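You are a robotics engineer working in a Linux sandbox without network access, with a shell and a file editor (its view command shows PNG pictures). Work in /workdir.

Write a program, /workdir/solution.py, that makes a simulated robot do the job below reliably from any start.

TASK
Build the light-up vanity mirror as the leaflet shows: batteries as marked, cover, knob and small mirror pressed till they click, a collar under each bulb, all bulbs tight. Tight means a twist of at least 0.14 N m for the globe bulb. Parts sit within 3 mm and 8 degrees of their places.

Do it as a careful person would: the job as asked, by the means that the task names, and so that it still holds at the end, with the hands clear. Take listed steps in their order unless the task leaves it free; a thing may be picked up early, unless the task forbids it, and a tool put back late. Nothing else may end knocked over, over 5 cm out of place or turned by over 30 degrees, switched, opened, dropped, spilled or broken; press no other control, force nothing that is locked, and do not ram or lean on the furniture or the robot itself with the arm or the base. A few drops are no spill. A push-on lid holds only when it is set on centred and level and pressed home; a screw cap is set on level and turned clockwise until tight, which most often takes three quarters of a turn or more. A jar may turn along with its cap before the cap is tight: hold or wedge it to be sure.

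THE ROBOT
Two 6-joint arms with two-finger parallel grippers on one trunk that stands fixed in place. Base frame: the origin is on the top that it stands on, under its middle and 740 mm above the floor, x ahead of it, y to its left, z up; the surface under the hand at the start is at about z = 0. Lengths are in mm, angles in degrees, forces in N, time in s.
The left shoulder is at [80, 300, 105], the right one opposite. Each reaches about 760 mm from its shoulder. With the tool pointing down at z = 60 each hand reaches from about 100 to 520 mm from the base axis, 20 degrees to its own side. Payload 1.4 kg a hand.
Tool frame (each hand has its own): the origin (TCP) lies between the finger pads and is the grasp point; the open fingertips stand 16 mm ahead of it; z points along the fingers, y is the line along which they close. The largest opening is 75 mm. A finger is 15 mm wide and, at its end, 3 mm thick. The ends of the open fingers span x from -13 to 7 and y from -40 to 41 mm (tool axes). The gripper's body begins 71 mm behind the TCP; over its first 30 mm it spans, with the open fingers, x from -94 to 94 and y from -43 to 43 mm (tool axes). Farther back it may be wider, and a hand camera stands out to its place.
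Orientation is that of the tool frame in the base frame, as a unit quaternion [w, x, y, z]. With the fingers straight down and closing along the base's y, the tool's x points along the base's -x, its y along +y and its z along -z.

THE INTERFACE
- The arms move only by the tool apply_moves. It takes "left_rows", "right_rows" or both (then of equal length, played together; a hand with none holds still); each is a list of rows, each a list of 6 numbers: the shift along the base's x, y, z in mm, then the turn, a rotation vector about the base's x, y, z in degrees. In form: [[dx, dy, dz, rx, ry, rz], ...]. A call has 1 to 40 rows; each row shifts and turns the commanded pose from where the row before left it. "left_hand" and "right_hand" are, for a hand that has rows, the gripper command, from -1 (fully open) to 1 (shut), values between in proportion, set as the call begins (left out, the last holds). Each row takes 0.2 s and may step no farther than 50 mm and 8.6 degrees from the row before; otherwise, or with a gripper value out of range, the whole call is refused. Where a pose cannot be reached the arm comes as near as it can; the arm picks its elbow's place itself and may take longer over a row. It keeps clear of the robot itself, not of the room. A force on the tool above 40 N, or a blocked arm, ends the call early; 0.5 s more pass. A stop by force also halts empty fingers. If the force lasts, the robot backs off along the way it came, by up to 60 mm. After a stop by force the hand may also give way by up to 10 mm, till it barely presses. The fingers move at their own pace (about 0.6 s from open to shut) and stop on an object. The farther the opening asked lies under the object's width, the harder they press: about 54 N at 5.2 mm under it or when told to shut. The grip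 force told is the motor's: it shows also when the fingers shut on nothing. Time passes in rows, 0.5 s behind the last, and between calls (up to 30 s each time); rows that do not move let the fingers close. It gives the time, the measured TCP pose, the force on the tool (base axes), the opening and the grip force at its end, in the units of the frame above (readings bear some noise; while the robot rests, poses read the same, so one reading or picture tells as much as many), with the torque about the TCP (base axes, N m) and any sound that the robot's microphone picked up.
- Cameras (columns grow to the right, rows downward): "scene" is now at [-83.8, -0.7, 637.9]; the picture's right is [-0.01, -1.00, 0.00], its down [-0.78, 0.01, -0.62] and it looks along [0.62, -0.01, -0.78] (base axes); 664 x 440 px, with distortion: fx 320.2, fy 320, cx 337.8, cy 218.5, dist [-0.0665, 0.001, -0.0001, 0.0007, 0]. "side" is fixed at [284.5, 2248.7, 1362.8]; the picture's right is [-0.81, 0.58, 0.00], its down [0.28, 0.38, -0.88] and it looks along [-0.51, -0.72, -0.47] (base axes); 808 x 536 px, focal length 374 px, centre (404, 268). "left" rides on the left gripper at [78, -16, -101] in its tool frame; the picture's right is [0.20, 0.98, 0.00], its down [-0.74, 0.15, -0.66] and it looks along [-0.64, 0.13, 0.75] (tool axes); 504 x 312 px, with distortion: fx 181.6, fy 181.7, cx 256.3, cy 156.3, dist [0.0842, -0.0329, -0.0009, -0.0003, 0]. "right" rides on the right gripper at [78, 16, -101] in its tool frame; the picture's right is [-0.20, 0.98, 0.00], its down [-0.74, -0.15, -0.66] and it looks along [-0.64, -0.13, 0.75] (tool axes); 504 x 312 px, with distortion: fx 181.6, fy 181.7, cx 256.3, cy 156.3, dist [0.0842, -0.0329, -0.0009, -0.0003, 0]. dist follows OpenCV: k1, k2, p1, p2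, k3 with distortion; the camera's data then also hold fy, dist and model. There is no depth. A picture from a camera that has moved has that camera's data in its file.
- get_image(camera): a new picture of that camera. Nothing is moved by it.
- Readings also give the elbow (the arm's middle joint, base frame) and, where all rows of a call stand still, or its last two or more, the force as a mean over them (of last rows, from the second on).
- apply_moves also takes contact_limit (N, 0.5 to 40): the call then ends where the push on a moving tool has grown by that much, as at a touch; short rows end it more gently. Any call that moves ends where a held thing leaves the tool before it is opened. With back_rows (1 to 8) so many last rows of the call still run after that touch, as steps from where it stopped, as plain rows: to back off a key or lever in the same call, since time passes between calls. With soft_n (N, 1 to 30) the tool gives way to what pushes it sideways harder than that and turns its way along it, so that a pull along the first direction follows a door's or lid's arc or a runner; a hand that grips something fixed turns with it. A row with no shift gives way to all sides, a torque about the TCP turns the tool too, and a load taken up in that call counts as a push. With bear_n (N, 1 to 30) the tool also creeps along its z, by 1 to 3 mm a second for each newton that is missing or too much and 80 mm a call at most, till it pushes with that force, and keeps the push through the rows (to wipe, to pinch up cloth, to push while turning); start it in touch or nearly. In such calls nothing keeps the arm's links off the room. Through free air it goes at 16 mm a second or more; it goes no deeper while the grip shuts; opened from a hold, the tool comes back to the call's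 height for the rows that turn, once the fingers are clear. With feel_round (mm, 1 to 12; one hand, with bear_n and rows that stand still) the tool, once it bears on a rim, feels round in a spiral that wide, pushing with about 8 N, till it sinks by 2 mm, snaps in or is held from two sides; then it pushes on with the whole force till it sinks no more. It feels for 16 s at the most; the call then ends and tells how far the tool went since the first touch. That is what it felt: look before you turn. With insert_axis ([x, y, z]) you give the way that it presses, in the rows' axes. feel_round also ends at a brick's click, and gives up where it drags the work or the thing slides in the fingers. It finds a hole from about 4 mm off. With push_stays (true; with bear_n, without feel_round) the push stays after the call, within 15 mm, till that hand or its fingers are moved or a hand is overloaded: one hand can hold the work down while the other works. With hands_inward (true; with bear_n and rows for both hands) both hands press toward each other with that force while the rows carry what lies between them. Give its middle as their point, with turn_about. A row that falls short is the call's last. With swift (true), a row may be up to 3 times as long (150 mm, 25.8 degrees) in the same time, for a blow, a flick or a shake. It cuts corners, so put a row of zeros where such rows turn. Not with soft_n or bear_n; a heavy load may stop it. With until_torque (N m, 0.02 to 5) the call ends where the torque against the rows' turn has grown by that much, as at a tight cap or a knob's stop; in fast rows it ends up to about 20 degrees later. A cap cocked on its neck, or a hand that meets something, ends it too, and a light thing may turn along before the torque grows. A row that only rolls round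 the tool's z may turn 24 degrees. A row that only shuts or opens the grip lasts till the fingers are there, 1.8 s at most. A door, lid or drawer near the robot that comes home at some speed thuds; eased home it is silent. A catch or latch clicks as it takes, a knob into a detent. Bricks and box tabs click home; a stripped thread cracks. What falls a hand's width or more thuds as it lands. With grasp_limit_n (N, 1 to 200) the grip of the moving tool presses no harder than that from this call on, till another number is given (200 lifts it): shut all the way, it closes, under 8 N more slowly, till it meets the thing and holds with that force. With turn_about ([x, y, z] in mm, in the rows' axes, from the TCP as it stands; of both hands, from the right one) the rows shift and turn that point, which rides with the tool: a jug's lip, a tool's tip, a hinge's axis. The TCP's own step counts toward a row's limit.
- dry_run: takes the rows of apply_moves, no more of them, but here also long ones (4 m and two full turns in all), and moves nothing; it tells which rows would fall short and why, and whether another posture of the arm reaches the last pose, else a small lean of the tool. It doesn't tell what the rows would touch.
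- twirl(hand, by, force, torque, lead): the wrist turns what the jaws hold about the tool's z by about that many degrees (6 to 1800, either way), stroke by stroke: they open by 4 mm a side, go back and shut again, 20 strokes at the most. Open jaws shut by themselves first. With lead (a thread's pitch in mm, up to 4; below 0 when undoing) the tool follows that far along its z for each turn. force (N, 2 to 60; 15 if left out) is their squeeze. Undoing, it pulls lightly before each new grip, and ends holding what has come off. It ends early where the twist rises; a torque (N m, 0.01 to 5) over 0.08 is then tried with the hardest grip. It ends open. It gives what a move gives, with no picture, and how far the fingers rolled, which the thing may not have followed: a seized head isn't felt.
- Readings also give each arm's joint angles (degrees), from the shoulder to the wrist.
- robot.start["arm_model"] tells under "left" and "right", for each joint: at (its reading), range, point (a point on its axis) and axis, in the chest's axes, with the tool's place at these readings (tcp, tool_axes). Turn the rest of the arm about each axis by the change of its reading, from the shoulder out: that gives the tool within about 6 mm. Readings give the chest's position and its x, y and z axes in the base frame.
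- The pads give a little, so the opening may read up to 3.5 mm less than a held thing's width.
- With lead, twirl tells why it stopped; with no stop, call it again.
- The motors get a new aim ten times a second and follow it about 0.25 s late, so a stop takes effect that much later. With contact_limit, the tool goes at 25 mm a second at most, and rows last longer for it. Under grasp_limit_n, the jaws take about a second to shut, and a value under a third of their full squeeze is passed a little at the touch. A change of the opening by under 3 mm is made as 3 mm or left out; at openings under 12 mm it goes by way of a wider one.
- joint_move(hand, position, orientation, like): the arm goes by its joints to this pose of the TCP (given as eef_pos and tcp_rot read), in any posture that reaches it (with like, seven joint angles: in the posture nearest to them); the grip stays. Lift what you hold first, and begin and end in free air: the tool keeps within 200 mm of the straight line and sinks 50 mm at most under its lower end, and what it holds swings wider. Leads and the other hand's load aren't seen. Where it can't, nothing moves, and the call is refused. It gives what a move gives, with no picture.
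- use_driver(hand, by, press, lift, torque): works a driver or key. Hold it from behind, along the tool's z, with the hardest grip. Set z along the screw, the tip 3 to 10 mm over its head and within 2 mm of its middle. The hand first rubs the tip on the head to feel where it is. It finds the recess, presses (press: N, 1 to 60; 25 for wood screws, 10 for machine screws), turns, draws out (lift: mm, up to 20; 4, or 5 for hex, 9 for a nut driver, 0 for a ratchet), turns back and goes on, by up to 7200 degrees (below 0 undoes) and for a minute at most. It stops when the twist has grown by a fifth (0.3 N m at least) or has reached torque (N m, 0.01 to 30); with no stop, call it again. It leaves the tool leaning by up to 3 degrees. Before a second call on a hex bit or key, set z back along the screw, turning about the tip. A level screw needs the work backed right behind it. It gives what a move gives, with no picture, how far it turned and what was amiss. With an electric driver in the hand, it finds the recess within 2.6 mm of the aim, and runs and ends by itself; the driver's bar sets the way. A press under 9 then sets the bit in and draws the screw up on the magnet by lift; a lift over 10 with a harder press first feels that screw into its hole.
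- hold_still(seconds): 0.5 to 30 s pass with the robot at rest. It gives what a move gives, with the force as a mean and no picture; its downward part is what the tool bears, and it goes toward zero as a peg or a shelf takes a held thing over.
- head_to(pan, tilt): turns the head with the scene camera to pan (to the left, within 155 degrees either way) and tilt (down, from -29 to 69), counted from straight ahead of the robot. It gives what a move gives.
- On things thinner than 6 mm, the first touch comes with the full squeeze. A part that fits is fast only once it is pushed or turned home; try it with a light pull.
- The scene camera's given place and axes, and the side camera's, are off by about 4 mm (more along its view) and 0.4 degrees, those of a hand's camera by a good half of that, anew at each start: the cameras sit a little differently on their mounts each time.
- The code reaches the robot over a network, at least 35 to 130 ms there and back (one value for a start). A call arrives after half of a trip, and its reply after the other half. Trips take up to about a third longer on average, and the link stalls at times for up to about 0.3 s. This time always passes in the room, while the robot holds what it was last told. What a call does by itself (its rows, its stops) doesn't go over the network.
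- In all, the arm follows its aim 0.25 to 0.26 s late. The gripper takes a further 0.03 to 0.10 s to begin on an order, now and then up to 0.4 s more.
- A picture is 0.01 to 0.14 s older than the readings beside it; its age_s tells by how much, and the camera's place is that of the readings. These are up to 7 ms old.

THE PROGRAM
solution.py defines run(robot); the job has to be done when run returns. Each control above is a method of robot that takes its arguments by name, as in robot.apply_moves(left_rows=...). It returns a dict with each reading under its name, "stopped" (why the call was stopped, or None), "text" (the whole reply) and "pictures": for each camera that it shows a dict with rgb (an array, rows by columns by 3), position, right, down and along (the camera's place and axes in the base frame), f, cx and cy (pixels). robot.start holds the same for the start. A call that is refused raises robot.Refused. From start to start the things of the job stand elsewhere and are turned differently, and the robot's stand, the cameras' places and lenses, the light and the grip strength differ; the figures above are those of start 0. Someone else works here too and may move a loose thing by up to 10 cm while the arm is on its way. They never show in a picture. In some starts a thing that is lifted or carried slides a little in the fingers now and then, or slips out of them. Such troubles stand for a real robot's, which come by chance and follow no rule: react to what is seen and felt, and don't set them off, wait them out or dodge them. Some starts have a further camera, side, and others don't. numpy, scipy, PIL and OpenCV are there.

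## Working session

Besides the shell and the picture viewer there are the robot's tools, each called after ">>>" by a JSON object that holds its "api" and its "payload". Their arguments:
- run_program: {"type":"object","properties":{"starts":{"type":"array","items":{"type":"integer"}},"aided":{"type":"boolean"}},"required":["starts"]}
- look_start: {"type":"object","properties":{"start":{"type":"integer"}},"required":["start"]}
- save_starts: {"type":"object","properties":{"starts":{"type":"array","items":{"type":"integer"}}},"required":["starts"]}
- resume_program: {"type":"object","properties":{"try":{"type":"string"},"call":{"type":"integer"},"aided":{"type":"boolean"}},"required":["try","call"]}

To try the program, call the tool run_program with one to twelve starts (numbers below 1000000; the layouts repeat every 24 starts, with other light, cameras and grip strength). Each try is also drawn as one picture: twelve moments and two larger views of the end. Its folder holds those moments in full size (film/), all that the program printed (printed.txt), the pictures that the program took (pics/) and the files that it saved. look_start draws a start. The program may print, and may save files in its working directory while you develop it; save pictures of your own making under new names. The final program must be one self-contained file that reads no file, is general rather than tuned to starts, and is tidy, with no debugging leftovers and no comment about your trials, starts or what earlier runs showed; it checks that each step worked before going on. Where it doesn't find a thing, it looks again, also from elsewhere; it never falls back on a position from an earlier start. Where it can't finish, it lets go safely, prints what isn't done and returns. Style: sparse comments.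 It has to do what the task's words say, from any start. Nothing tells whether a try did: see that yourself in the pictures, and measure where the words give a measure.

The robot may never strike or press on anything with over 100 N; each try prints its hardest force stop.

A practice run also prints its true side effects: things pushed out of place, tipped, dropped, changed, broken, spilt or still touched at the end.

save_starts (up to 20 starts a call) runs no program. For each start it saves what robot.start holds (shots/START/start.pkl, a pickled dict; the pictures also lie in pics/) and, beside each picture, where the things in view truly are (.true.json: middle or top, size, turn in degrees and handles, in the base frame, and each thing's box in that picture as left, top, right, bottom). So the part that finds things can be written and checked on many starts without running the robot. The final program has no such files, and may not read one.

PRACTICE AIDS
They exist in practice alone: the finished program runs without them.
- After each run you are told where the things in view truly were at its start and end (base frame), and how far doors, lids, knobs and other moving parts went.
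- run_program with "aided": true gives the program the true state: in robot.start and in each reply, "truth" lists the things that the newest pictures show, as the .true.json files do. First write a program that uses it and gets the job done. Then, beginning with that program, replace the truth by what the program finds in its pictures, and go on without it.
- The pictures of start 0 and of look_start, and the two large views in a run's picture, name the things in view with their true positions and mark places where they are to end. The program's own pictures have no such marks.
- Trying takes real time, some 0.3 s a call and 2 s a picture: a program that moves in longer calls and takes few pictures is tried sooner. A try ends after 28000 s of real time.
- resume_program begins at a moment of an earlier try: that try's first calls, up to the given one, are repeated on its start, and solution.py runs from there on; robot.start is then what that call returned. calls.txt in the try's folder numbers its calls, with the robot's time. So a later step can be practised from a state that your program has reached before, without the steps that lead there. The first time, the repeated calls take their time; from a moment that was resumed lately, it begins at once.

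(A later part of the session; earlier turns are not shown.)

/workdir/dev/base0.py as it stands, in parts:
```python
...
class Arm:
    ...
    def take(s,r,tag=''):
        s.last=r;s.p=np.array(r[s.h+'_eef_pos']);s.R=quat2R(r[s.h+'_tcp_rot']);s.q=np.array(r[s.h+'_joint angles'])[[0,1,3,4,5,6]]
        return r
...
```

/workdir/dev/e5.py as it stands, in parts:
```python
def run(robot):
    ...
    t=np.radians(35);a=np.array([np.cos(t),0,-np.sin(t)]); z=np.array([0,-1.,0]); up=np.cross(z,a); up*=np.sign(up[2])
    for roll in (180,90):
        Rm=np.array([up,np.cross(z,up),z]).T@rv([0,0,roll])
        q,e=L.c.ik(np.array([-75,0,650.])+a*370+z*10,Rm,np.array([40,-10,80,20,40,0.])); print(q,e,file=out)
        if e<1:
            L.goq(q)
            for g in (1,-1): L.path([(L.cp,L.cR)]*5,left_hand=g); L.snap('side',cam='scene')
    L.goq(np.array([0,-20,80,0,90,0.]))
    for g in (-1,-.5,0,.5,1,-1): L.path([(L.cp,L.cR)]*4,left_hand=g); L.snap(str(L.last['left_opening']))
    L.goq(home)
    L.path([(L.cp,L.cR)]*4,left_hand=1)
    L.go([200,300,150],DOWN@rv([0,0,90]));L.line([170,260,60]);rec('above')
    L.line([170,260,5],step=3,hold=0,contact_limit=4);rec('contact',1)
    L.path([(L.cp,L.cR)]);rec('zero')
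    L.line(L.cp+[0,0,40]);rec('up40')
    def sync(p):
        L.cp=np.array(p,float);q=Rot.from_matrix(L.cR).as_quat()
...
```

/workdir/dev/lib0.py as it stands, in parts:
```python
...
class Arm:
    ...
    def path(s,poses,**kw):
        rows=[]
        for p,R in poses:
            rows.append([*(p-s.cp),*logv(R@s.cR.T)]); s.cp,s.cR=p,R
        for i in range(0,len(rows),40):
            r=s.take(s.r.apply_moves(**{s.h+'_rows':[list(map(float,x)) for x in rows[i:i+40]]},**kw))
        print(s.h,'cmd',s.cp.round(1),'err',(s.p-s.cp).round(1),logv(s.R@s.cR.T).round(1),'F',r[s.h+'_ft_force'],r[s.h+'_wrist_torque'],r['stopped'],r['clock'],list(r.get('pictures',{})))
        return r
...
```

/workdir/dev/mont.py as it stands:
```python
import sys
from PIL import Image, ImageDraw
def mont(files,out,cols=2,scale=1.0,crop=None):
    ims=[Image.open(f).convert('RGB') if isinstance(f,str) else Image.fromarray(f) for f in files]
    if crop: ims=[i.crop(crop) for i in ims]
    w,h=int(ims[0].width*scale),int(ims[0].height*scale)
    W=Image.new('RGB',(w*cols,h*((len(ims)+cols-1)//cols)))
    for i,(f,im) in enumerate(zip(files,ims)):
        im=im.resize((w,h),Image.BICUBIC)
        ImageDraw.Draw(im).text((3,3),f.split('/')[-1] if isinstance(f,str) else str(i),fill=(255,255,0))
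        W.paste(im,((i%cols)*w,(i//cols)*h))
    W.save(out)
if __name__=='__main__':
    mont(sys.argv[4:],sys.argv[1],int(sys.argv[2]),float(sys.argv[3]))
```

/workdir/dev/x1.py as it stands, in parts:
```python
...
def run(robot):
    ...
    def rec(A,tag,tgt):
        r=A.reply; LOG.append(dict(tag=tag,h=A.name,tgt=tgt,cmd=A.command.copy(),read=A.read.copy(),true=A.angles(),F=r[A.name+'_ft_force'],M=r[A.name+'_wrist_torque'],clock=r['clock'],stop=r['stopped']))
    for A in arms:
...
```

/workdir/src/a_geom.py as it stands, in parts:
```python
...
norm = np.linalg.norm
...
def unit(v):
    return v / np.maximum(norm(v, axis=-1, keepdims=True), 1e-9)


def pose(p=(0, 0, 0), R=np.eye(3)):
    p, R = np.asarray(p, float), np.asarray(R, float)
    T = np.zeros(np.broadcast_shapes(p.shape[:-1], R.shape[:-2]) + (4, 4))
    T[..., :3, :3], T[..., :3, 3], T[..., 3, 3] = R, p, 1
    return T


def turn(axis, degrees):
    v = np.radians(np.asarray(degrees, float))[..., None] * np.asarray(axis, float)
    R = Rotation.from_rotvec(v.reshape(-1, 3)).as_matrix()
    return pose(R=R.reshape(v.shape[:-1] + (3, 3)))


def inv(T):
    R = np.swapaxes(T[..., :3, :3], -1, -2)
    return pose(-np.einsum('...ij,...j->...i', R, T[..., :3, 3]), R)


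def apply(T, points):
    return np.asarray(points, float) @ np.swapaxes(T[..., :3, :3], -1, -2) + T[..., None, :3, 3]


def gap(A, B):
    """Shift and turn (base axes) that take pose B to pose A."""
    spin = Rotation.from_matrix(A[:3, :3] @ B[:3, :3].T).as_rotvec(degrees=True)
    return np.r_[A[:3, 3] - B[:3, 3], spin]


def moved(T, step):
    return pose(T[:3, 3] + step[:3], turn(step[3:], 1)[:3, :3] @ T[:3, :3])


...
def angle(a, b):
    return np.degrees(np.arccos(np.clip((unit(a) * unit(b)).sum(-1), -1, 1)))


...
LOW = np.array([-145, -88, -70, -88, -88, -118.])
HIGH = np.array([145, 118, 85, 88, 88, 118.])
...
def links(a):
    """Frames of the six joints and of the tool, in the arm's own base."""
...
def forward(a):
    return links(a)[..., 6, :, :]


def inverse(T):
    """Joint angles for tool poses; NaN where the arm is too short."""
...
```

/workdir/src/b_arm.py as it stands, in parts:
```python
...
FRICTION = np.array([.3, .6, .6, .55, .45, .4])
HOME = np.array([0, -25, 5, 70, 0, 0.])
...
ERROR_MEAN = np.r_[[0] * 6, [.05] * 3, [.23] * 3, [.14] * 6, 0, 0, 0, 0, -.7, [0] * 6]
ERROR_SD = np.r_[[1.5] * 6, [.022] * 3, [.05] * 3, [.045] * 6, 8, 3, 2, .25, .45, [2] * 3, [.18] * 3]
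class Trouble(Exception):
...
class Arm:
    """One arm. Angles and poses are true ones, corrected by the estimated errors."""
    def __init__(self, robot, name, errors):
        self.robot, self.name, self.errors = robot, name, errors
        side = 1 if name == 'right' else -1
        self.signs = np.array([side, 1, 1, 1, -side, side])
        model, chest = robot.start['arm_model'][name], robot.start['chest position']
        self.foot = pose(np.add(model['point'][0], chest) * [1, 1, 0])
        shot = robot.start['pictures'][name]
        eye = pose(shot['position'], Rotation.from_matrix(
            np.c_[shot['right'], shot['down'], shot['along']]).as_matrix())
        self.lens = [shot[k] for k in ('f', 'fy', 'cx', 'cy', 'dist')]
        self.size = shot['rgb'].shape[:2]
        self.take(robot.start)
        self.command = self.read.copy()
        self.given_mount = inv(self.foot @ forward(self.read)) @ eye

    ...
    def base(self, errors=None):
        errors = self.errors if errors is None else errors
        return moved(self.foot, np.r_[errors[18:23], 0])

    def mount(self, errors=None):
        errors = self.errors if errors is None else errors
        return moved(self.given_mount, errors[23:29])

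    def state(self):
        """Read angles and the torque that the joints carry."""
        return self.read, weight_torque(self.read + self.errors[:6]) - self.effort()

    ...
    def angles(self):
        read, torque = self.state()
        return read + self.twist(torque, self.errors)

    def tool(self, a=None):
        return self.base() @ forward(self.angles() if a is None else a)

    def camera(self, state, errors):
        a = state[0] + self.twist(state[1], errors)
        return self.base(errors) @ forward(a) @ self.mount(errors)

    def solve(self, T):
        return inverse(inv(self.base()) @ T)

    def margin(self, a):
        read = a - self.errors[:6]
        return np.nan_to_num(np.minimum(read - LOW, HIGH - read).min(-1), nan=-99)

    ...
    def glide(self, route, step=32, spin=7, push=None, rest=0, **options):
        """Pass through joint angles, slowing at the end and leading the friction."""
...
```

```bash
cd /workdir; cat > dev/t1.py <<'E'
import sys,pickle
exec(open('src/a_geom.py').read()+open('src/b_arm.py').read())
np.set_printoptions(precision=2,suppress=True,linewidth=220,formatter={'float':lambda x:'%5.2f'%x})
L=pickle.load(open(f'runs/010_start7/log.pkl','rb'))
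for l in L[7:16]+L[23:32]+L[39:48]: print(l['tag'].ljust(8),'true',l['true']-l['tgt'],'read',l['read']-l['tgt'],'lead',l['cmd']-l['read'])
E
python3 dev/t1.py
```

```text
far      true [ 0.14  0.27 -0.49  0.09 -0.17  0.45] read [-0.02 -0.22 -0.89  0.22 -0.16  0.30] lead [-0.42  0.35 -0.15  0.48  0.09 -0.80]
near     true [-0.23  0.23  0.33 -0.16  0.02 -0.15] read [-0.19 -0.33 -0.04 -0.21  0.04 -0.20] lead [ 0.06 -0.74  0.29 -0.40  0.13 -0.22]
fix0     true [-0.21  0.26  0.11  0.15  0.11 -0.20] read [-0.04 -0.30 -0.33  0.28  0.08 -0.08] lead [ 0.48 -0.85 -0.71  0.42 -0.09  0.57]
fix1     true [ 0.16  0.12  0.02 -0.25 -0.15 -0.16] read [ 0.26 -0.44 -0.43 -0.31 -0.24 -0.04] lead [ 0.18 -0.71 -0.61 -0.31 -0.32  0.53]
fix2     true [ 0.00  0.02 -0.17 -0.13  0.17  0.13] read [-0.14 -0.53 -0.56  0.02  0.24  0.20] lead [-0.30 -0.62  0.16  0.68  0.30  0.30]
fix3     true [-0.01  0.00  0.36  0.08 -0.03 -0.16] read [-0.01 -0.50 -0.02  0.22 -0.14 -0.23] lead [ 0.01 -0.00  0.27  0.48 -0.42 -0.27]
down     true [-0.10 -0.01  0.28  0.21 -0.03 -0.02] read [-0.06 -0.51 -0.09  0.09 -0.03  0.02] lead [ 0.07  0.01  0.34 -0.71  0.05  0.13]
wait     true [-0.08  0.01  0.28  0.19 -0.02 -0.00] read [-0.04 -0.49 -0.10  0.07 -0.02  0.03] lead [ 0.05 -0.01  0.34 -0.69  0.05  0.12]
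neutral  true [-0.19 -0.00  0.32  0.10 -0.02 -0.01] read [-0.12 -0.50 -0.10  0.14 -0.03 -0.01] lead [ 0.12 -0.00 -0.30 -0.07  0.02  0.01]
far      true [-0.22  0.05 -0.15  0.10 -0.15 -0.12] read [-0.30 -0.27 -0.58  0.23 -0.08 -0.00] lead [-0.14  0.55 -0.46  0.47  0.15  0.50]
near     true [ 0.65  0.02  0.18  0.02 -0.17  0.41] read [ 0.51 -0.35 -0.19 -0.08 -0.07  0.35] lead [-0.29 -0.14  0.43 -0.55  0.26 -0.22]
fix0     true [ 0.29 -0.08 -0.24  0.00 -0.09  0.44] read [ 0.11 -0.43 -0.67  0.02  0.05  0.29] lead [-0.55  0.07 -0.37  0.03  0.53 -0.78]
fix1     true [-0.12 -0.09  0.33 -0.06 -0.02  0.24] read [-0.24 -0.40 -0.05 -0.00  0.11  0.11] lead [-0.20  0.69  0.29  0.06  0.47 -0.61]
fix2     true [ 0.08  0.14  0.02 -0.01  0.02 -0.08] read [ 0.20 -0.19 -0.42  0.03  0.05 -0.16] lead [ 0.24  0.47 -0.62  0.02 -0.02 -0.34]
fix3     true [ 0.14  0.08 -0.11  0.22 -0.13  0.34] read [-0.02 -0.33 -0.50  0.21 -0.07  0.38] lead [-0.42 -0.67  0.10 -0.15  0.10  0.12]
down     true [-0.28 -0.04  0.41 -0.24  0.18  0.08] read [-0.21 -0.40  0.02 -0.30  0.20  0.01] lead [ 0.11  0.01  0.22 -0.33 -0.06 -0.27]
wait     true [-0.25 -0.04  0.39 -0.18  0.23  0.10] read [-0.19 -0.39  0.01 -0.25  0.25  0.03] lead [ 0.09  0.01  0.24 -0.38 -0.11 -0.28]
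neutral  true [-0.02 -0.06  0.42 -0.17  0.25  0.09] read [-0.01 -0.42 -0.01 -0.10  0.24  0.07] lead [ 0.01  0.06 -0.39  0.15 -0.20 -0.07]
far      true [ 0.14  0.32 -0.15  0.13  0.08  0.14] read [ 0.25 -0.05 -0.50  0.26  0.05  0.02] lead [ 0.19 -0.90  0.74  0.44  0.00 -0.52]
near     true [-0.10 -0.14  0.32 -0.03  0.11 -0.22] read [-0.12 -0.48 -0.06 -0.12  0.04 -0.20] lead [-0.03 -0.47  0.30 -0.51 -0.16  0.06]
fix0     true [ 0.49  0.11  0.19 -0.31 -0.15  0.18] read [ 0.47 -0.16 -0.27 -0.22 -0.26  0.24] lead [-0.03  0.49 -0.77  0.27 -0.32  0.25]
fix1     true [-0.26 -0.11 -0.18  0.30  0.35 -0.23] read [-0.33 -0.45 -0.61  0.39  0.36 -0.28] lead [-0.11 -0.50 -0.43  0.30  0.17 -0.21]
fix2     true [-0.19 -0.13  0.12 -0.03 -0.05 -0.03] read [-0.02 -0.39 -0.24 -0.13 -0.17  0.07] lead [ 0.46  0.72  0.49 -0.50 -0.41  0.43]
fix3     true [ 0.34  0.27  0.10 -0.04 -0.01  0.19] read [ 0.38 -0.01 -0.35  0.01 -0.05  0.15] lead [ 0.06  0.35 -0.69  0.05  0.01 -0.15]
down     true [-0.06  0.05  0.56 -0.16 -0.10 -0.07] read [-0.15 -0.28  0.16 -0.22 -0.12 -0.09] lead [-0.15 -0.34  0.08 -0.41  0.09 -0.09]
wait     true [-0.07  0.03  0.57 -0.14 -0.10 -0.07] read [-0.15 -0.29  0.17 -0.21 -0.12 -0.09] lead [-0.14 -0.32  0.07 -0.42  0.09 -0.09]
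neutral  true [-0.23 -0.01  0.63 -0.20 -0.03 -0.11] read [-0.14 -0.31  0.19 -0.12 -0.06 -0.08] lead [ 0.14  0.00 -0.59  0.17  0.02  0.08]
```

```bash
cd /workdir; python3 - <<'E'
import sys; sys.path.insert(0,'dev')
from lib0 import *
from PIL import Image
L=pickle.load(open('runs/004_start0/log.pkl','rb'))
print(len(L),[(l['tag'],l['cam']) for l in L])
from mont import mont
ims=[l['r']['pictures'][l['cam']]['rgb'] for l in L if l['cam']!='scene']
mont(ims[:9],'v/a.png',3,1.0)
E
```

```text
18 [('', 'left'), ('', 'left'), ('', 'left'), ('', 'left'), ('', 'left'), ('', 'left'), ('', 'left'), ('', 'left'), ('', 'left'), ('', 'left'), ('', 'left'), ('', 'right'), ('', 'right'), ('', 'right'), ('', 'right'), ('', 'right'), ('', 'right'), ('', 'scene')]
```

View /workdir/v/a.png

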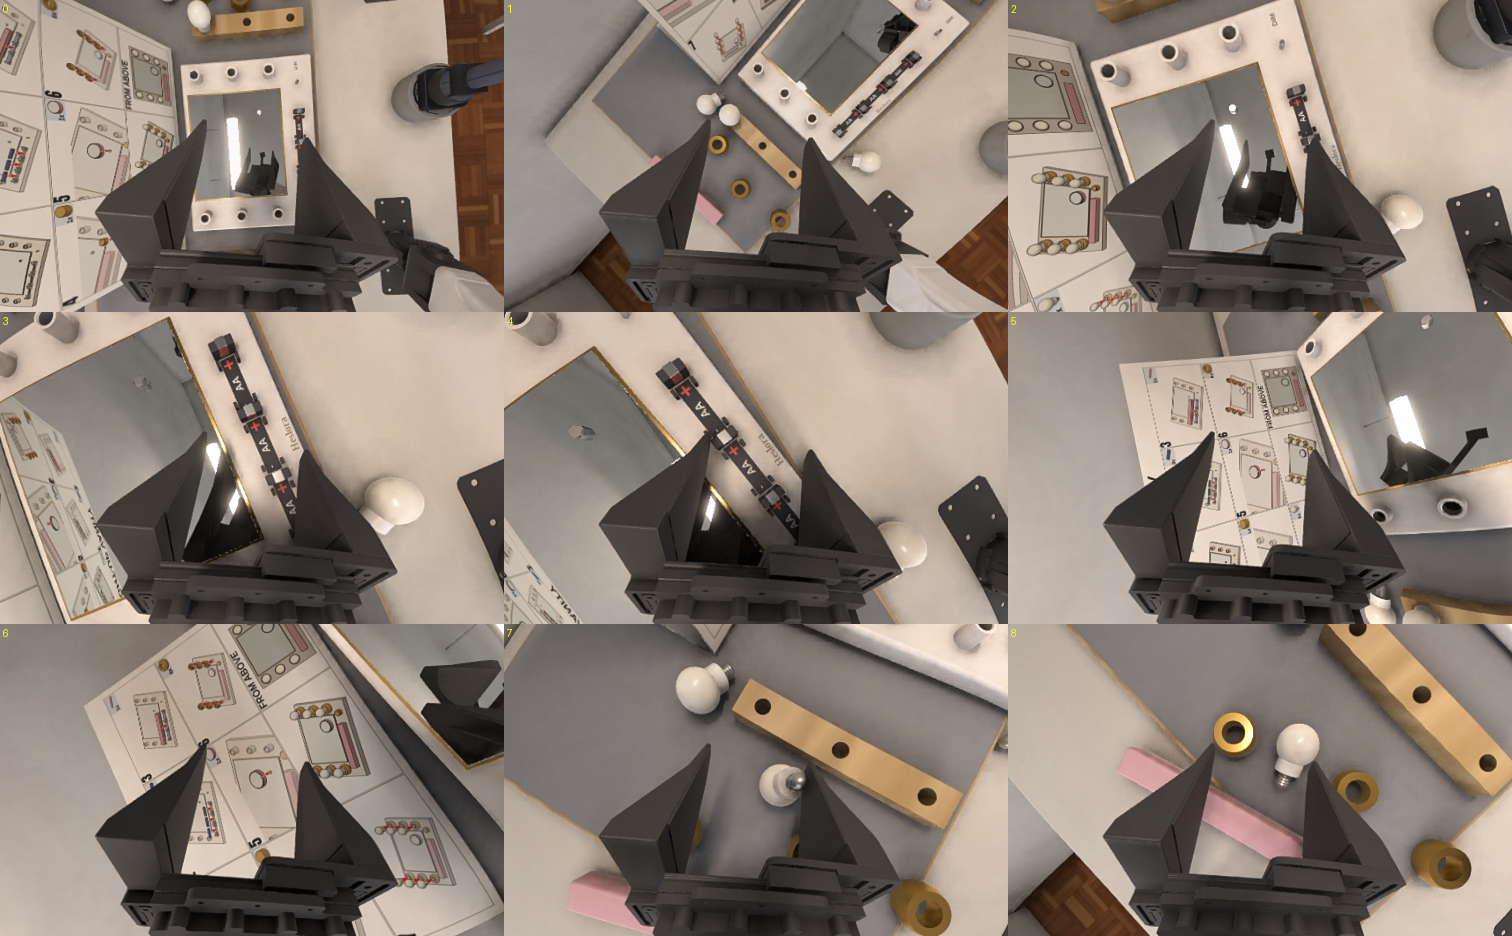

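```bash
cd /workdir; cat > src/c_room.py <<'E'


# ------------------------------------------------------- shapes and clearance

class Solid:
    """A box, or with two sizes an upright cylinder, rounded outward by pad."""

    def __init__(self, T, half, pad=0):
        self.T, self.half, self.pad = T, np.array(half, float), pad
        self.reach = norm(self.half) + pad

    def distance(self, points):
        p = (points - self.T[:3, 3]) @ self.T[:3, :3]
        if len(self.half) == 2:
            p = np.stack([np.hypot(p[..., 0], p[..., 1]), p[..., 2]], -1)
        q = abs(p) - self.half
        return norm(np.maximum(q, 0), axis=-1) + np.minimum(q.max(-1), 0) - self.pad


def beads(a, b, radius, count):
    return np.c_[np.linspace(a, b, count), np.full(count, radius)]


def finger_balls():
    rows = []
    for z, thick, count in ((14, 2, 3), (9, 2.6, 4), (2, 3.6, 5), (-7, 5.5, 6), (-17, 9, 6),
                            (-29, 14, 5), (-43, 20, 4), (-58, 24, 5)):
        r, back = max(2, thick / 2), np.interp(z, [-55, -40, 16], [-94, -58, -3])
        rows.append(beads((7 - r, thick / 2, z), (back + r, thick / 2, z), r, count))
    return np.vstack(rows)


FINGER = finger_balls()
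PALM = np.vstack([beads((-78, y, -80), (-8, y, -80), 17, 3) for y in (-26, 0, 26)]
                 + [beads((-44, 0, -115), (-44, 0, -165), 32, 2)])


def hand_balls(arm, opening):
    side = FINGER + [0, opening / 2, 0, 0]
    lens = arm.given_mount[:3, 3] - 20 * arm.given_mount[:3, 2]
    return np.vstack([side, side * [1, -1, 1, 1], PALM, np.r_[lens, 19]])


def carried(T, balls):
    centres = apply(T, balls[:, :3])
    return np.concatenate([centres, np.broadcast_to(balls[:, 3:], centres.shape[:-1] + (1,))], -1)


LINK_BALLS = [(1, beads((0, 0, 70), (0, 0, 264), 46, 4)), (2, beads((30, 0, 55), (245, 0, 60), 40, 5)),
              (3, beads((20, 0, 0), (74, 0, 65), 40, 2))]


def body_balls(arm, a, hand):
    F = arm.base() @ links(a)
    return np.concatenate([carried(F[..., i, :, :], b) for i, b in LINK_BALLS + [(6, hand)]], -2)


def clearance(balls, solids, limit=60):
    """The least distance, for each set of balls, from the table and the solids."""
    centres, radii = balls[..., :3], balls[..., 3]
    least = np.minimum(centres[..., 2] - radii, limit)
    for solid in solids:
        near = ((centres - solid.T[:3, 3]) ** 2).sum(-1) < (solid.reach + radii + least) ** 2
        least[near] = np.minimum(least[near], solid.distance(centres[near]) - radii[near])
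    return least.min(-1)


# ------------------------------------------------- the kit, in the frame's axes

BOARD_TOP, RACK_TOP, FRAME_TOP, SOCKET_TOP = 8, 29, 30, 50
SOCKETS = [(x, y) for x in (97, 26, -45) for y in (138, -138)]
RACK_HOLES = [(x, y) for x in (-95, -10, 75) for y in (240, -240)]
BAYS = [(-100, y) for y in (-28, 32, 92)]
PEG, SHAFT, HOLDER = (-22, -62), (-100, -115), (-100, 32)


def frame_solids(frame):
    return ([Solid(frame @ pose((0, 0, 19)), (131, 170, 11)),
             Solid(frame @ pose((26.4, 0, 30)), (94, 108, 2.5)),
             Solid(frame @ pose((*PEG, 36)), (5, 6)), Solid(frame @ pose((*SHAFT, 35)), (3, 5))]
            + [Solid(frame @ pose((-100, y, 35)), (10.5, 12, 6)) for y in (-58, 2, 62, 122)]
            + [Solid(frame @ pose((*xy, 40)), (12, 10)) for xy in SOCKETS])


def board_solids(board):
    leaflet = board @ pose((248, 0, 140)) @ turn(Y, 36.1)
    return ([Solid(board @ pose((105, 0, 4)), (250, 440, 4)),
             Solid(leaflet @ pose((60, 0, 0)), (61, 211, 165)),
             Solid(board @ pose((880, 0, 0)), (500, 2000, 2000))]
            + [Solid(board @ pose((-10, y, 18.5)), (111, 18, 10.5)) for y in (240, -240)])
E
cat > src/d_sight.py <<'E'


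# ---------------------------------------------------------------- pictures

def sample(image, uv):
    flat = np.nan_to_num(uv, nan=-9).reshape(-1, 2).astype(np.float32)
    count = len(flat)
    grid = np.resize(flat, (count // 512 + 1, 512, 2))
    values = cv2.remap(image, grid, None, cv2.INTER_LINEAR)
    return values.reshape(-1, *image.shape[2:])[:count].reshape(uv.shape[:-1] + image.shape[2:])


class View:
    """A picture of a hand camera with its pose, and what blocks its sight."""

    def __init__(self, arm, rgb, T):
        self.arm, self.T = arm, T
        self.state, self.opening = arm.state(), arm.opening
        self.rgb = cv2.GaussianBlur(rgb.astype(np.float32), (0, 0), .6)
        self.depth = np.zeros(rgb.shape[:2], np.float32)
        self.depth[2:-2, 2:-2] = 5000
        self.maps = {}

    def project(self, points, T=None):
        T = self.T if T is None else T
        return self.image_of((points - T[:3, 3]) @ T[:3, :3])

    def image_of(self, p):
        fx, fy, cx, cy, (k1, k2, p1, p2, _) = self.arm.lens
        z = np.maximum(p[..., 2], 1e-3)
        x, y = p[..., 0] / z, p[..., 1] / z
        r = x * x + y * y
        g = np.where(r < 2.7, 1 + k1 * r + k2 * r * r, 9)
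        uv = np.stack([fx * (x * g + 2 * p1 * x * y + p2 * (r + 2 * x * x)) + cx,
                       fy * (y * g + p1 * (r + 2 * y * y) + 2 * p2 * x * y) + cy], -1)
        return np.clip(uv, -999, 1999)

    def block(self, groups):
        """Hide what lies behind each group of balls."""
        around = circle(10)
        for balls in groups:
            p = (balls[:, :3] - self.T[:3, 3]) @ self.T[:3, :3]
            seen = (p[:, 2] > balls[:, 3]) & (p[:, 2] > .45 * norm(p, axis=1))
            if not seen.any():
                continue
            p, radii = p[seen], balls[seen, 3]
            u = unit(np.cross(p, [.01, 1, 0]))
            rim = around[:, :1, None] * u + around[:, 1:2, None] * unit(np.cross(p, u))
            rim = p + rim * radii[:, None] * 1.1
            rim[..., 2] = np.maximum(rim[..., 2], norm(rim[..., :2], axis=-1) / 1.64)
            mask = np.zeros(self.depth.shape, np.uint8)
            hull = cv2.convexHull(self.image_of(rim).reshape(-1, 2).round().astype(np.int32))
            cv2.fillConvexPoly(mask, hull, 1)
            self.depth[mask > 0] = np.minimum(self.depth[mask > 0], norm(p, axis=1).min())

    def shows(self, points, uv=None):
        uv = self.project(points) if uv is None else uv
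        column = np.clip(uv[..., 0] + .5, 0, self.depth.shape[1] - 1).astype(int)
        row = np.clip(uv[..., 1] + .5, 0, self.depth.shape[0] - 1).astype(int)
        return self.depth[row, column] > norm(points - self.T[:3, 3], axis=-1)

    def map(self, name):
        if name not in self.maps:
            self.maps[name] = COLOURS[name](*np.moveaxis(self.rgb / self.arm.white + .04, 2, 0)).astype(np.float32)
        return self.maps[name]

    def edges(self, points, tangents, outward, colour, kind, reach):
        """Search across each point for a rise (1), a fall (-1), either (0) or a line (2)."""
        uv = self.project(points)
        t = self.project(points + .5 * tangents) - uv
        n = unit(t[:, ::-1] * [-1, 1])
        n *= np.sign(((self.project(points + .5 * outward) - uv) * n).sum(1))[:, None]
        steps = np.arange(-reach - 2, reach + 2.01, .5)
        line = uv[:, None] + steps[:, None] * n[:, None]
        values = sample(self.map(colour), line)
        rise = values[:, 5:-3] - values[:, 3:-5]
        if kind == 2:
            left, right = values[:, :-8], values[:, 8:]
            strength = values[:, 4:-4] - np.maximum(left, right) / 2 - (left + right) / 4
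        else:
            strength = kind * rise if kind else abs(rise)
        steps = steps[4:-4]
        strength = strength * self.shows(points[:, None], line[:, 4:-4])
        best = np.clip((strength * np.exp(-.5 * (steps / reach) ** 2)).argmax(1), 1, len(steps) - 2)
        a, b, c = (strength[np.arange(len(uv)), best + k] for k in (-1, 0, 1))
        found = uv + (steps[best] + (a - c) / 4 / np.minimum(a - 2 * b + c, -1e-6))[:, None] * n
        shown = self.shows(points, uv + 1.5 * n) & self.shows(points, uv - 1.5 * n)
        return found, n, np.where(shown & (b >= a) & (b >= c), b, 0), shown


COLOURS = {
    'light': lambda r, g, b: (r + g + b) / 3,
    'gold': lambda r, g, b: np.log(np.sqrt(r * g) / b),
}


def circle(count):
    a = np.arange(count) * 2 * np.pi / count
    return np.c_[np.cos(a), np.sin(a), 0 * a]


def hand_groups(arm, opening):
    """The hand as a few convex pieces, a little enlarged."""
    z = FINGER[:, 2]
    groups = [PALM[:9] + [0, 0, 0, 4]]
    for flip in (1, -1):
        side = (FINGER + [0, opening / 2, 0, 2]) * [1, flip, 1, 1]
        groups += [side[z > -10], side[z < -5]]
    return groups


def solve_pose(residuals, count, information, mean, scale, rounds=4):
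    """Robust Gauss-Newton with a Gaussian prior; gives the values and what the data told."""
    x = np.zeros(count)
    for _ in range(rounds):
        r = residuals(x)
        J = np.array([residuals(x + .01 * e) - r for e in np.eye(count)]).T / .01
        weight = 1 / (1 + (r / scale) ** 2) / (.15 + scale ** 2)
        told = J.T @ (weight[:, None] * J)
        x = x + np.linalg.solve(told + information, information @ (mean - x) - J.T @ (weight * r))
    return x, told, residuals(x)


# --------------------------------------------------- the frame as a landmark

def frame_lines():
    def run(a, b, outward, count):
        return np.linspace(a, b, count), np.tile(outward, (count, 1))

    holes = [(np.add((*xy, SOCKET_TOP), 7.05 * circle(14)), circle(14)) for xy in SOCKETS]
    floor = [run((x + s * 6.8, y - 8, 31), (x + s * 6.8, y + 12, 31), s * X, 4)
             for x, y in BAYS for s in (1, -1)]
    rim = ([run((x, -100, 32.3), (x, 100, 32.3), X, 24) for x in (-66.3, 119.1)]
           + [run((-60, y, 32.3), (115, y, 32.3), Y, 22) for y in (-106.4, 106.4)])
    sides = ([run((130 * s, -160, 29.3), (130 * s, 160, 29.3), s * X, 24) for s in (1, -1)]
             + [run((-120, 169 * s, 29.3), (120, 169 * s, 29.3), s * Y, 20) for s in (1, -1)])
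    return [(*map(np.vstack, zip(*lines)), colour, kind, least) for lines, colour, kind, least in
            ((holes + floor, 'light', 1, .06), (rim, 'gold', 2, .03), (sides, 'light', -1, .05))]


def frame_probes():
    dark = [(*xy, 50) for xy in SOCKETS] * 3 + [(-100, y, 31) for y in range(-60, 130, 10)]
    white = ([(x, y, 30) for x in (-75, -9, 62, 122) for y in (-160, -138, -118, 118, 138, 160)]
             + [(x, y, 30) for x in (-122, -79) for y in range(-160, 161, 20)]
             + [p for xy in SOCKETS for p in np.add((*xy, 50), 10 * circle(4))])
    grey = [(x, y, 15) for x in range(-120, 121, 30) for y in (-184, 184)]
    return np.array(dark + white + grey, float), np.repeat([-1.5, 1, -.5], [len(dark), len(white), len(grey)])


FRAME_LINES, (PROBES, PROBE_TONES) = frame_lines(), frame_probes()


def probe_scores(view, p, blur):
    """How well the frame's dark and light spots, given in camera axes, match the picture."""
    uv = view.image_of(p)
    seen = view.shows(view.T[:3, 3] + norm(p, axis=-1)[..., None] * Z, uv)
    tones = sample(np.log(cv2.GaussianBlur(view.map('light'), (0, 0), blur) + .1), uv)
    count = seen.sum(-1, keepdims=True) + 1e-6
    a, b = ((v - (v * seen).sum(-1, keepdims=True) / count) * seen for v in (tones, PROBE_TONES))
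    match = (a * b).sum(-1) / np.sqrt((a * a).sum(-1) * (b * b).sum(-1) + 1e-9)
    return match * np.minimum(1, count[:, 0] / 70) ** .5


def fit_frame(view, frame, spread, reaches):
    """Move the view's camera, within the given covariance, onto the frame's edges."""
    start, information = view.T, np.linalg.inv(spread)
    for reach in reaches:
        data, shown_count = [], 0
        for points, outward, colour, kind, least in FRAME_LINES:
            points, outward = apply(frame, points), outward @ frame[:3, :3].T
            found, n, strength, shown = view.edges(points, np.cross(outward, Z), outward, colour, kind, reach)
            if kind == -1:
                shown &= ((view.T[:3, 3] - points) * outward).sum(1) < -10
            good = shown & (strength > least)
            data.append((points[good], found[good], n[good]))
            shown_count += shown.sum()
        points, found, n = map(np.vstack, zip(*data))
        residuals = lambda x: ((view.project(points, moved(view.T, x)) - found) * n).sum(1)
        x, told, r = solve_pose(residuals, 6, information, gap(start, view.T), reach / 7, 3)
        view.T = moved(view.T, x)
    return told, (abs(r) < .5).sum(), shown_count
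E
```

```text
(no output)
```

```bash
cd /workdir; python3 - <<'E'
s=open('src/c_room.py').read()
s=s.replace("(1, beads((0, 0, 70), (0, 0, 264), 46, 4))","(1, beads((0, 0, 150), (0, 0, 264), 44, 3))")
open('src/c_room.py','w').write(s)
s=open('src/b_arm.py').read()
s=s.replace("""        self.size = shot['rgb'].shape[:2]
""","""        self.size, self.white = shot['rgb'].shape[:2], np.full(3, 200, np.float32)
        self.home = HOME - [25 * side, 0, 0, 0, 0, 0]
        self.held = None
""")
open('src/b_arm.py','w').write(s)
E
cat > src/f_bench.py <<'E'


# ------------------------------------- the bench: what is where, and getting about

class Bench:
    """Tracks the frame and the arms' errors in one Kalman filter, and plans free moves."""

    def __init__(self, robot):
        self.robot, self.random = robot, np.random.default_rng(0)
        n = len(ERROR_MEAN)
        self.x = np.r_[ERROR_MEAN, ERROR_MEAN, 0, 0, 0]
        self.P = np.diag(np.r_[ERROR_SD, ERROR_SD, 0, 0, 0] ** 2)
        self.slots = {'left': np.arange(n), 'right': np.arange(n, 2 * n)}
        self.arms = [Arm(robot, 'left', self.x[:n]), Arm(robot, 'right', self.x[n:2 * n])]
        self.board, self.found, self.parts = None, False, []

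    def frame(self, x=None):
        x = self.x[-3:] if x is None else x
        return pose((x[0], x[1], 0)) @ turn(Z, x[2])

    def doubt(self, shift, spin):
        self.P[-3:, -3:] += np.diag([shift, shift, spin]) ** 2

    def other(self, arm):
        return self.arms[arm is self.arms[0]]

    def solids(self, arm, without=()):
        solids = [Solid(pose((-10, 0, 300)), (60, 300))]
        for a in self.arms:
            solids += [Solid(a.base() @ pose((5, 0, 70)), (52, 70)), Solid(a.base(), (38, 102, 18))]
        if arm:
            other = self.other(arm)
            for ball in body_balls(other, other.angles(), np.array([[-10, 0, -80, 115.]])):
                solids.append(Solid(pose(ball[:3]), (0, 0, 0), ball[3]))
        if self.board is None:
            return solids + [Solid(pose(), (900, 1500, 125)), Solid(pose((1000, 0, 0)), (480, 1500, 300))]
        solids += board_solids(self.board) + frame_solids(self.frame())
        return solids + [s for part in self.parts if part not in without and not part.holder
                         for s in part.solids()]

    def hand(self, arm, opening=None):
        balls = hand_balls(arm, arm.opening if opening is None else opening)
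        return np.vstack([balls, carried(arm.held.T, arm.held.balls)]) if arm.held else balls

    def room(self, arm, a, hand=None, solids=None):
        hand = self.hand(arm) if hand is None else hand
        return clearance(body_balls(arm, a, hand), self.solids(arm) if solids is None else solids)

    def route(self, arm, start, goal, hand):
        solids = self.solids(arm)
        ends = self.room(arm, np.array([start, goal]), hand, solids)
        up = lambda a, k: np.clip(a + k * np.array([0, -1, -.2, .2, 0, 0]), LOW + 4, HIGH - 4)
        folded = lambda a: np.r_[a[0], HOME[1:4], a[4:]]
        vias = [[]] + [via for k in (4, 9, 16, 26) for via in
                       ([up(start, k)], [up(goal, k)], [up(start, k), up(goal, k)],
                        [up((start + goal) / 2, k)], [up(start, k), folded(goal)],
                        [folded(start), up(goal, k)])]
        vias += [[up(start, 9), folded(start), folded(goal), up(goal, 9)]]
        vias += [[up(start, 5), np.clip((start + goal) / 2 + self.random.normal(0, 25, 6), LOW + 4, HIGH - 4),
                  up(goal, 5)] for _ in range(40)]
        corners = [np.array([start, *via, goal]) for via in vias]
        best = (-np.inf, None)
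        for c in sorted(corners, key=lambda c: norm(np.diff(c, axis=0) * [1, 1, 1, .6, .5, .4], axis=1).sum()):
            path = np.vstack([np.linspace(a, b, int(abs(b - a).max() / 2.5) + 2)[1:] for a, b in zip(c, c[1:])])
            way = np.cumsum(norm(np.diff(forward(np.vstack([start, path]))[:, :3, 3], axis=0), axis=1))
            need = np.minimum(26, np.minimum(ends[0] + .25 * way, ends[1] + .25 * (way[-1] - way)))
            spare = (self.room(arm, path, hand, solids) - need).min()
            if spare > -3:
                return path
            if spare > best[0]:
                best = (spare, path)
        if best[0] < -14:
            raise Trouble('no free way')
        return best[1]

    def travel(self, arm, goal, rest=1):
        other = self.other(arm)
        if abs(other.angles() - other.home).max() > 4 and goal is not arm.home and self.board is not None:
            self.travel(other, other.home, 0)
        if not arm.glide(self.route(arm, arm.angles(), goal, self.hand(arm)), rest=rest):
            raise Trouble('stopped on the way')

    def lookouts(self, arm, target, distance, tilt, count=2500):
        """Joint angles from which the camera sees the target above the fingertips."""
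        draw = lambda a, b: self.random.uniform(a, b, count)
        T = (pose(target) @ turn(Z, draw(0, 360)) @ turn(Y, 180 - tilt * np.sqrt(draw(0, 1)))
             @ turn(Z, draw(0, 360)) @ pose(np.outer(draw(*distance), -Z))
             @ turn(X, draw(-28, -14)) @ turn(Y, draw(-22, 22)))
        a = arm.solve(T @ inv(arm.mount()))
        keep = arm.margin(a) > 4
        return a[keep], T[keep]

    def best_lookout(self, arm, a, cost):
        a = a[np.argsort(cost + .1 * norm((a - arm.angles()) * [1, 1, 1, .6, .5, .4], axis=1))[:200]]
        free = self.room(arm, a) > 28
        return a[free][0] if free.any() else None

    def face(self, arm, target, distance, tilt=60):
        a, T = self.lookouts(arm, target, distance, tilt)
        a = self.best_lookout(arm, a, angle(T[:, :3, 3] - target, Z)) if len(a) else None
        if a is not None:
            self.travel(arm, a)
        return a is not None

    def snap(self, arm):
        rgb = self.robot.get_image(camera=arm.name)['pictures'][arm.name]['rgb']
        view = View(arm, rgb, arm.camera(arm.state(), arm.errors))
        view.block(carried(arm.tool(), group) for group in hand_groups(arm, arm.opening))
        for a in self.arms:
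            balls = body_balls(a, a.angles(), np.array([[-20, 0, -75, 95.]]))
            view.block([balls[:3], balls[3:8]] + ([] if a is arm else [balls[8:]]))
        return view

    def look(self, arm):
        view = self.snap(arm)
        self.register(view)
        return view

    def register(self, view):
        """Correct the filter by the frame's edges, if the view shows enough of them."""
        arm, frame = view.arm, self.frame()
        slots = np.r_[self.slots[arm.name], np.arange(len(self.x) - 3, len(self.x))]
        self.P[slots[:6], slots[:6]] += .012 ** 2
        self.doubt(.05, .02)
        seen_as = lambda x: frame @ inv(self.frame(x[-3:])) @ arm.camera(view.state, x[:-3])
        view.T = guess = seen_as(self.x[slots])
        view.local = None
        H = np.zeros((6, len(self.x)))
        H[:, slots] = np.array([gap(seen_as(self.x[slots] + .01 * e), guess) for e in np.eye(len(slots))]).T / .01
        S = H @ self.P @ H.T + np.diag([.3] * 3 + [.07] * 3) ** 2
        probes = apply(frame, PROBES)
        shown = view.shows(probes)
        if shown.sum() < 25:
            return False
        depth = view.depth.copy()
        view.block(part.spheres(arm.tool()) for part in self.parts if part.holder in (None, arm))
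        steps = self.random.multivariate_normal(np.zeros(6), S, 12)
        blur = np.mean([norm(view.project(probes[shown], moved(guess, s)) - view.project(probes[shown]), axis=1)
                        for s in steps])
        if blur > 4:
            view.T = moved(guess, self.search(view, probes, S))
        told, good, total = fit_frame(view, frame, guess, S, (5, 3, 2, 2) if blur > 1.5 else (3, 2, 2))
        step, view.depth = gap(view.T, guess), depth
        view.quality = good, total, step @ np.linalg.solve(S, step)
        if good < max(20, .4 * total) or view.quality[2] > 45:
            view.T = guess
            return False
        gain = self.P @ H.T @ np.linalg.inv(S)
        self.x += gain @ step
        self.P -= gain @ (S - np.linalg.inv(np.linalg.inv(S) + told / 2)) @ gain.T
        self.P = (self.P + self.P.T) / 2
        view.local = inv(frame) @ view.T
        view.T = self.frame() @ view.local
        return True

    def search(self, view, probes, S):
        """A rough camera correction, by ever narrower random draws."""
        mean, spread = np.zeros(6), S * 1.5
        for blur, count in ((3, 2500), (2, 1000), (1.5, 600), (1, 600)):
            steps = self.random.multivariate_normal(mean, spread, count)
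            T = pose(view.T[:3, 3] + steps[:, :3], turn(steps[:, 3:], 1)[:, :3, :3] @ view.T[:3, :3])
            score = probe_scores(view, apply(inv(T), probes), blur)
            top = steps[np.argsort(-score)[:14]]
            mean, spread = top[0], np.cov(top.T) * .6 + spread * .03
        return mean

    def find_frame(self, view):
        """Look for the frame anywhere on the table."""
        spots = np.array(list(itertools.product(range(150, 560, 12), range(-800, 800, 12), range(-30, 31, 10))))
        spots = spots[view.shows(spots * [1, 1, 0])]
        frames = pose(spots * [1, 1, 0]) @ turn(Z, spots[:, 2])
        score = np.concatenate([probe_scores(view, apply(inv(view.T) @ T, PROBES), 2.5)
                                for T in np.array_split(frames, len(frames) // 2000 + 1)]) if len(spots) else []
        x, P = self.x.copy(), self.P.copy()
        for _ in range(3):
            if not len(spots) or score.max() < .3:
                break
            best = spots[score.argmax()]
            self.x[-3:], self.P[-3:], self.P[:, -3:] = best, 0, 0
            self.doubt(25, 5)
            if self.register(view) and view.quality[0] > max(70, .55 * view.quality[1]):
                return True
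            self.x[:], self.P = x, P.copy()
            score[norm(spots[:, :2] - best[:2], axis=1) < 40] = 0
        return False

    def balance(self, view):
        points = apply(self.frame(), PROBES[PROBE_TONES > 0])
        colours = sample(view.rgb, view.project(points[view.shows(points)]))
        view.arm.white = np.percentile(colours, 65, axis=0).astype(np.float32)
        view.maps = {}

    def calibrate(self):
        for arm in self.arms:
            arm.glide(np.linspace(arm.angles(), arm.angles() - [0, 12, 0, 0, 0, 0], 4)[1:])
            arm.glide(np.linspace(arm.angles(), arm.home, 20)[1:], **{f'{arm.name}_hand': 1})
        for y, x in ((150, 280), (-200, 280), (420, 280), (-450, 280), (0, 200), (300, 380), (-300, 380)):
            arm = self.arms[y < 0]
            if self.face(arm, np.array([x, y, 0.]), (380, 460), 45) and self.find_frame(view := self.snap(arm)):
                break
            self.travel(arm, arm.home, 0)
        else:
            raise Trouble('the mirror frame is not to be seen')
        self.board, views = self.frame(), [view]
        for arm in (arm, self.other(arm)):
            taken = np.zeros((0, 6))
            for k in range(9):
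                middle = apply(self.frame(), [(-30, 0, 30)])[0]
                a, T = self.lookouts(arm, middle, (330, 480) if k < 2 else (200, 360), 62, 5000)
                novelty = norm((a[:, None] - taken) * [1, 1, 1, 1, 1, .6], axis=2).min(1, initial=90)
                a = self.best_lookout(arm, a, .8 * angle(T[:, :3, 3] - middle, Z) - novelty) if len(a) else None
                if a is None:
                    continue
                self.travel(arm, a)
                view = self.snap(arm)
                if self.register(view):
                    self.balance(view)
                    views.append(view)
                    self.board = self.frame()
                taken = np.vstack([taken, a])
                if sum(v.arm is arm for v in views) >= 6:
                    break
        return views
E
python3 - <<'E'
s=open('/workdir/src/d_sight.py').read()
s=s.replace("def fit_frame(view, frame, spread, reaches):","def fit_frame(view, frame, guess, spread, reaches):")
s=s.replace("    start, information = view.T, np.linalg.inv(spread)\n","    information = np.linalg.inv(spread)\n").replace("gap(start, view.T)","gap(guess, view.T)")
s=s.replace("self.arm, self.T = arm, T\n","self.arm, self.T, self.local, self.quality = arm, T, None, (0, 0, 0)\n")
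open('/workdir/src/d_sight.py','w').write(s)
E
```

```text
(no output)
```

```bash
cd /workdir; cat > dev/fake.py <<'E'
# kinematic stand-in for the robot with a crude renderer (development only)
import pickle, json, copy
FR={0:(345,70),3:(345,70),7:(345,70),10:(345,70),16:(345,70),19:(345,70),20:(345,70),21:(345,70),1:(295,220),8:(295,220),2:(345,-230),13:(345,-230),4:(295,120),12:(295,120),5:(345,20),6:(345,170),9:(345,170),11:(345,170),15:(345,170),22:(345,170),14:(345,120),17:(295,320),18:(295,520),23:(295,520)}
class Refused(Exception): pass
class Fake:
    Refused=Refused
    def __init__(s,seed,err=1):
        s.start=pickle.load(open(f'/workdir/shots/{seed%24}/start.pkl','rb')); s.rng=np.random.default_rng(seed)
        s.F=pose((*FR[seed%24],0)); s.clock=0; s.calls=0; s.pics=0; s.polys=[]
        s.A={h:Arm(s,h,ERROR_MEAN+err*ERROR_SD*s.rng.normal(size=len(ERROR_SD))*.8) for h in ('left','right')}
    def reply(s,stopped=None):
        r=dict(stopped=stopped,text='',clock=s.clock)
        for h,A in s.A.items():
            T=A.foot@forward(A.read); q=A.read*A.signs+[0,0,90,0,90,0]
            r.update({h+'_eef_pos':T[:3,3].round(1),h+'_tcp_rot':np.roll(Rotation.from_matrix(T[:3,:3]).as_quat(),1).round(3),h+'_joint angles':np.insert(q,2,0).round(1),h+'_opening':A.opening,h+'_grasp_force':0,h+'_ft_force':[0,0,0],h+'_wrist_torque':[0,0,0]})
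        return r
    def apply_moves(s,**k):
        s.calls+=1
        for h,A in s.A.items():
            rows=k.get(h+'_rows')
            if rows is None: continue
            assert 1<=len(rows)<=40
            if h+'_hand' in k: assert -1<=k[h+'_hand']<=1; s.grip(A,(1-k[h+'_hand'])*37.5)
            for r in rows:
                r=np.array(r,float); assert norm(r[:3])<=50 and norm(r[3:])<=8.6,r
                A.command=inverse(moved(forward(A.command),r)); assert np.isfinite(A.command).all()
                A.read=np.clip(A.read,A.command-FRICTION*.8,A.command+FRICTION*.8)
                s.step(A)
            s.clock+=.2*len(rows)+.6
        return s.reply()
    def grip(s,A,o): A.opening=o
    def step(s,A): pass
    def things(s): return []
    def get_image(s,camera):
        s.pics+=1; A=s.A[camera]; v=View(A,np.zeros((312,504,3),np.uint8),A.camera(A.state(),A.errors)); K=2
        im=np.full((312*K,504*K,3),(190,180,165),np.uint8)
        def poly(P,c):
            P=np.array(P,float); P=np.vstack([np.linspace(a,b,max(2,int(norm(a-b)/10))) for a,b in zip(P,np.roll(P,-1,0))])
            p=(P-v.T[:3,3])@v.T[:3,:3]
            if (p[:,2]<.45*norm(p,axis=1)).all() and norm(P[0]-P[len(P)//2])<300: return
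            p[:,2]=np.maximum(p[:,2],norm(p[:,:2],axis=1)/1.64)
            cv2.fillPoly(im,[((v.image_of(p)*K+(K-1)/2)*16).round().astype(np.int32)],c,cv2.LINE_AA,4)
        rect=lambda x0,x1,y0,y1,z:apply(s.F,[(x0,y0,z),(x1,y0,z),(x1,y1,z),(x0,y1,z)])
        poly(rect(-145,355,-440,440,8),(115,110,112))
        for y in (240,-240): poly(rect(-121,101,y-18,y+18,29),(175,135,85))
        poly(rect(-129.6,129.6,-168.6,168.6,29.3),(215,200,190)); poly(rect(-67.5,120.3,-107.6,107.6,32.3),(170,125,50)); poly(rect(-65.1,117.9,-105.2,105.2,32.3),(120,120,118))
        poly(rect(-106.6,-93.4,-60,125,31),(45,45,45))
        for x,y in BAYS: poly(rect(x-4,x+4,y-22,y-16,31),(200,70,50))
        for xy in SOCKETS: poly(apply(s.F,np.add((*xy,50),12*circle(20))),(210,195,185)); poly(apply(s.F,np.add((*xy,50),6.8*circle(20))),(40,35,30))
        for P,c in sorted(s.things(),key=lambda t:-norm(t[0].mean(0)-v.T[:3,3])):
            p=(P-v.T[:3,3])@v.T[:3,:3]
            if (p[:,2]>.53*norm(p,axis=1)).all(): cv2.fillConvexPoly(im,cv2.convexHull(((v.image_of(p)*K+(K-1)/2)*16).round().astype(np.int32)),c,cv2.LINE_AA,4)
        im=cv2.resize(im,(504,312),interpolation=cv2.INTER_AREA)
        v.block(carried(A.tool(),g-[0,0,0,1.5]) for g in hand_groups(A,A.opening))
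        keep=s.held_mask(A,v) if hasattr(s,'held_mask') else False
        im[(v.depth<1000)&(v.depth>0)&~keep]=50
        return dict(pictures={camera:dict(rgb=np.clip(im+s.rng.normal(0,2,im.shape),0,255).astype(np.uint8))})
E
cat > dev/t1.py <<'E'
import sys,time
for f in 'src/a_geom src/b_arm src/c_room src/d_sight src/f_bench dev/fake'.split(): exec(compile(open(f+'.py').read(),f,'exec'))
np.set_printoptions(precision=2,suppress=True,linewidth=220)
for s in (0,2,18):
    t=time.time(); R=Fake(s); B=Bench(R); V=B.calibrate()
    print(s,B.x[-3:],R.clock,R.calls,R.pics,time.time()-t,[(v.arm.name[0],*map(int,v.quality)) for v in V])
    for a in B.arms: print(gap(inv(B.frame())@a.tool(),inv(R.F)@R.A[a.name].tool()))
E
python3 dev/t1.py
```

```text
0 [338.97  64.47  -0.49] 87.39999999999999 19 12 1.915891408920288 [('l', 188, 203, 0), ('l', 196, 210, 0), ('l', 183, 193, 1), ('l', 153, 170, 1), ('l', 120, 133, 4), ('l', 133, 148, 1), ('r', 228, 242, 2), ('r', 189, 203, 1), ('r', 132, 138, 4), ('r', 140, 161, 2), ('r', 126, 139, 1), ('r', 131, 144, 1)]
[ 0.79  0.68  0.33 -0.16  0.41  0.11]
[ 0.19 -0.09  0.12  0.09  0.21 -0.05]
2 [ 339.1  -225.78   -0.02] 88.60000000000001 17 12 1.9778785705566406 [('l', 227, 257, 5), ('l', 225, 242, 5), ('l', 171, 185, 3), ('l', 191, 208, 4), ('l', 155, 185, 2), ('l', 193, 237, 0), ('r', 229, 244, 3), ('r', 195, 203, 3), ('r', 129, 142, 1), ('r', 163, 178, 1), ('r', 113, 124, 2), ('r', 130, 140, 0)]
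[ 0.95 -0.5  -1.38 -0.3   0.2   0.23]
[ 0.32  0.19 -0.01  0.04  0.2  -0.03]
18 [300.11 519.77   0.09] 88.4 20 13 3.0203964710235596 [('r', 237, 268, 1), ('r', 218, 237, 3), ('r', 184, 211, 4), ('r', 130, 147, 2), ('r', 197, 212, 1), ('r', 195, 220, 1), ('l', 203, 220, 4), ('l', 173, 188, 1), ('l', 179, 192, 1), ('l', 132, 148, 1), ('l', 104, 115, 0), ('l', 218, 258, 1)]
[ 0.77  0.09  0.18 -0.12  0.09  0.09]
[ 1.72  0.25 -0.2   0.09  0.46 -0.02]dev/fake:56: DeprecationWarning: Bitwise inversion '~' on bool is deprecated and will be removed in Python 3.16. This returns the bitwise inversion of the underlying int object and is usually not what you expect from negating a bool. Use the 'not' operator for boolean negation or ~int(x) if you really want the bitwise inversion of the underlying int.
```

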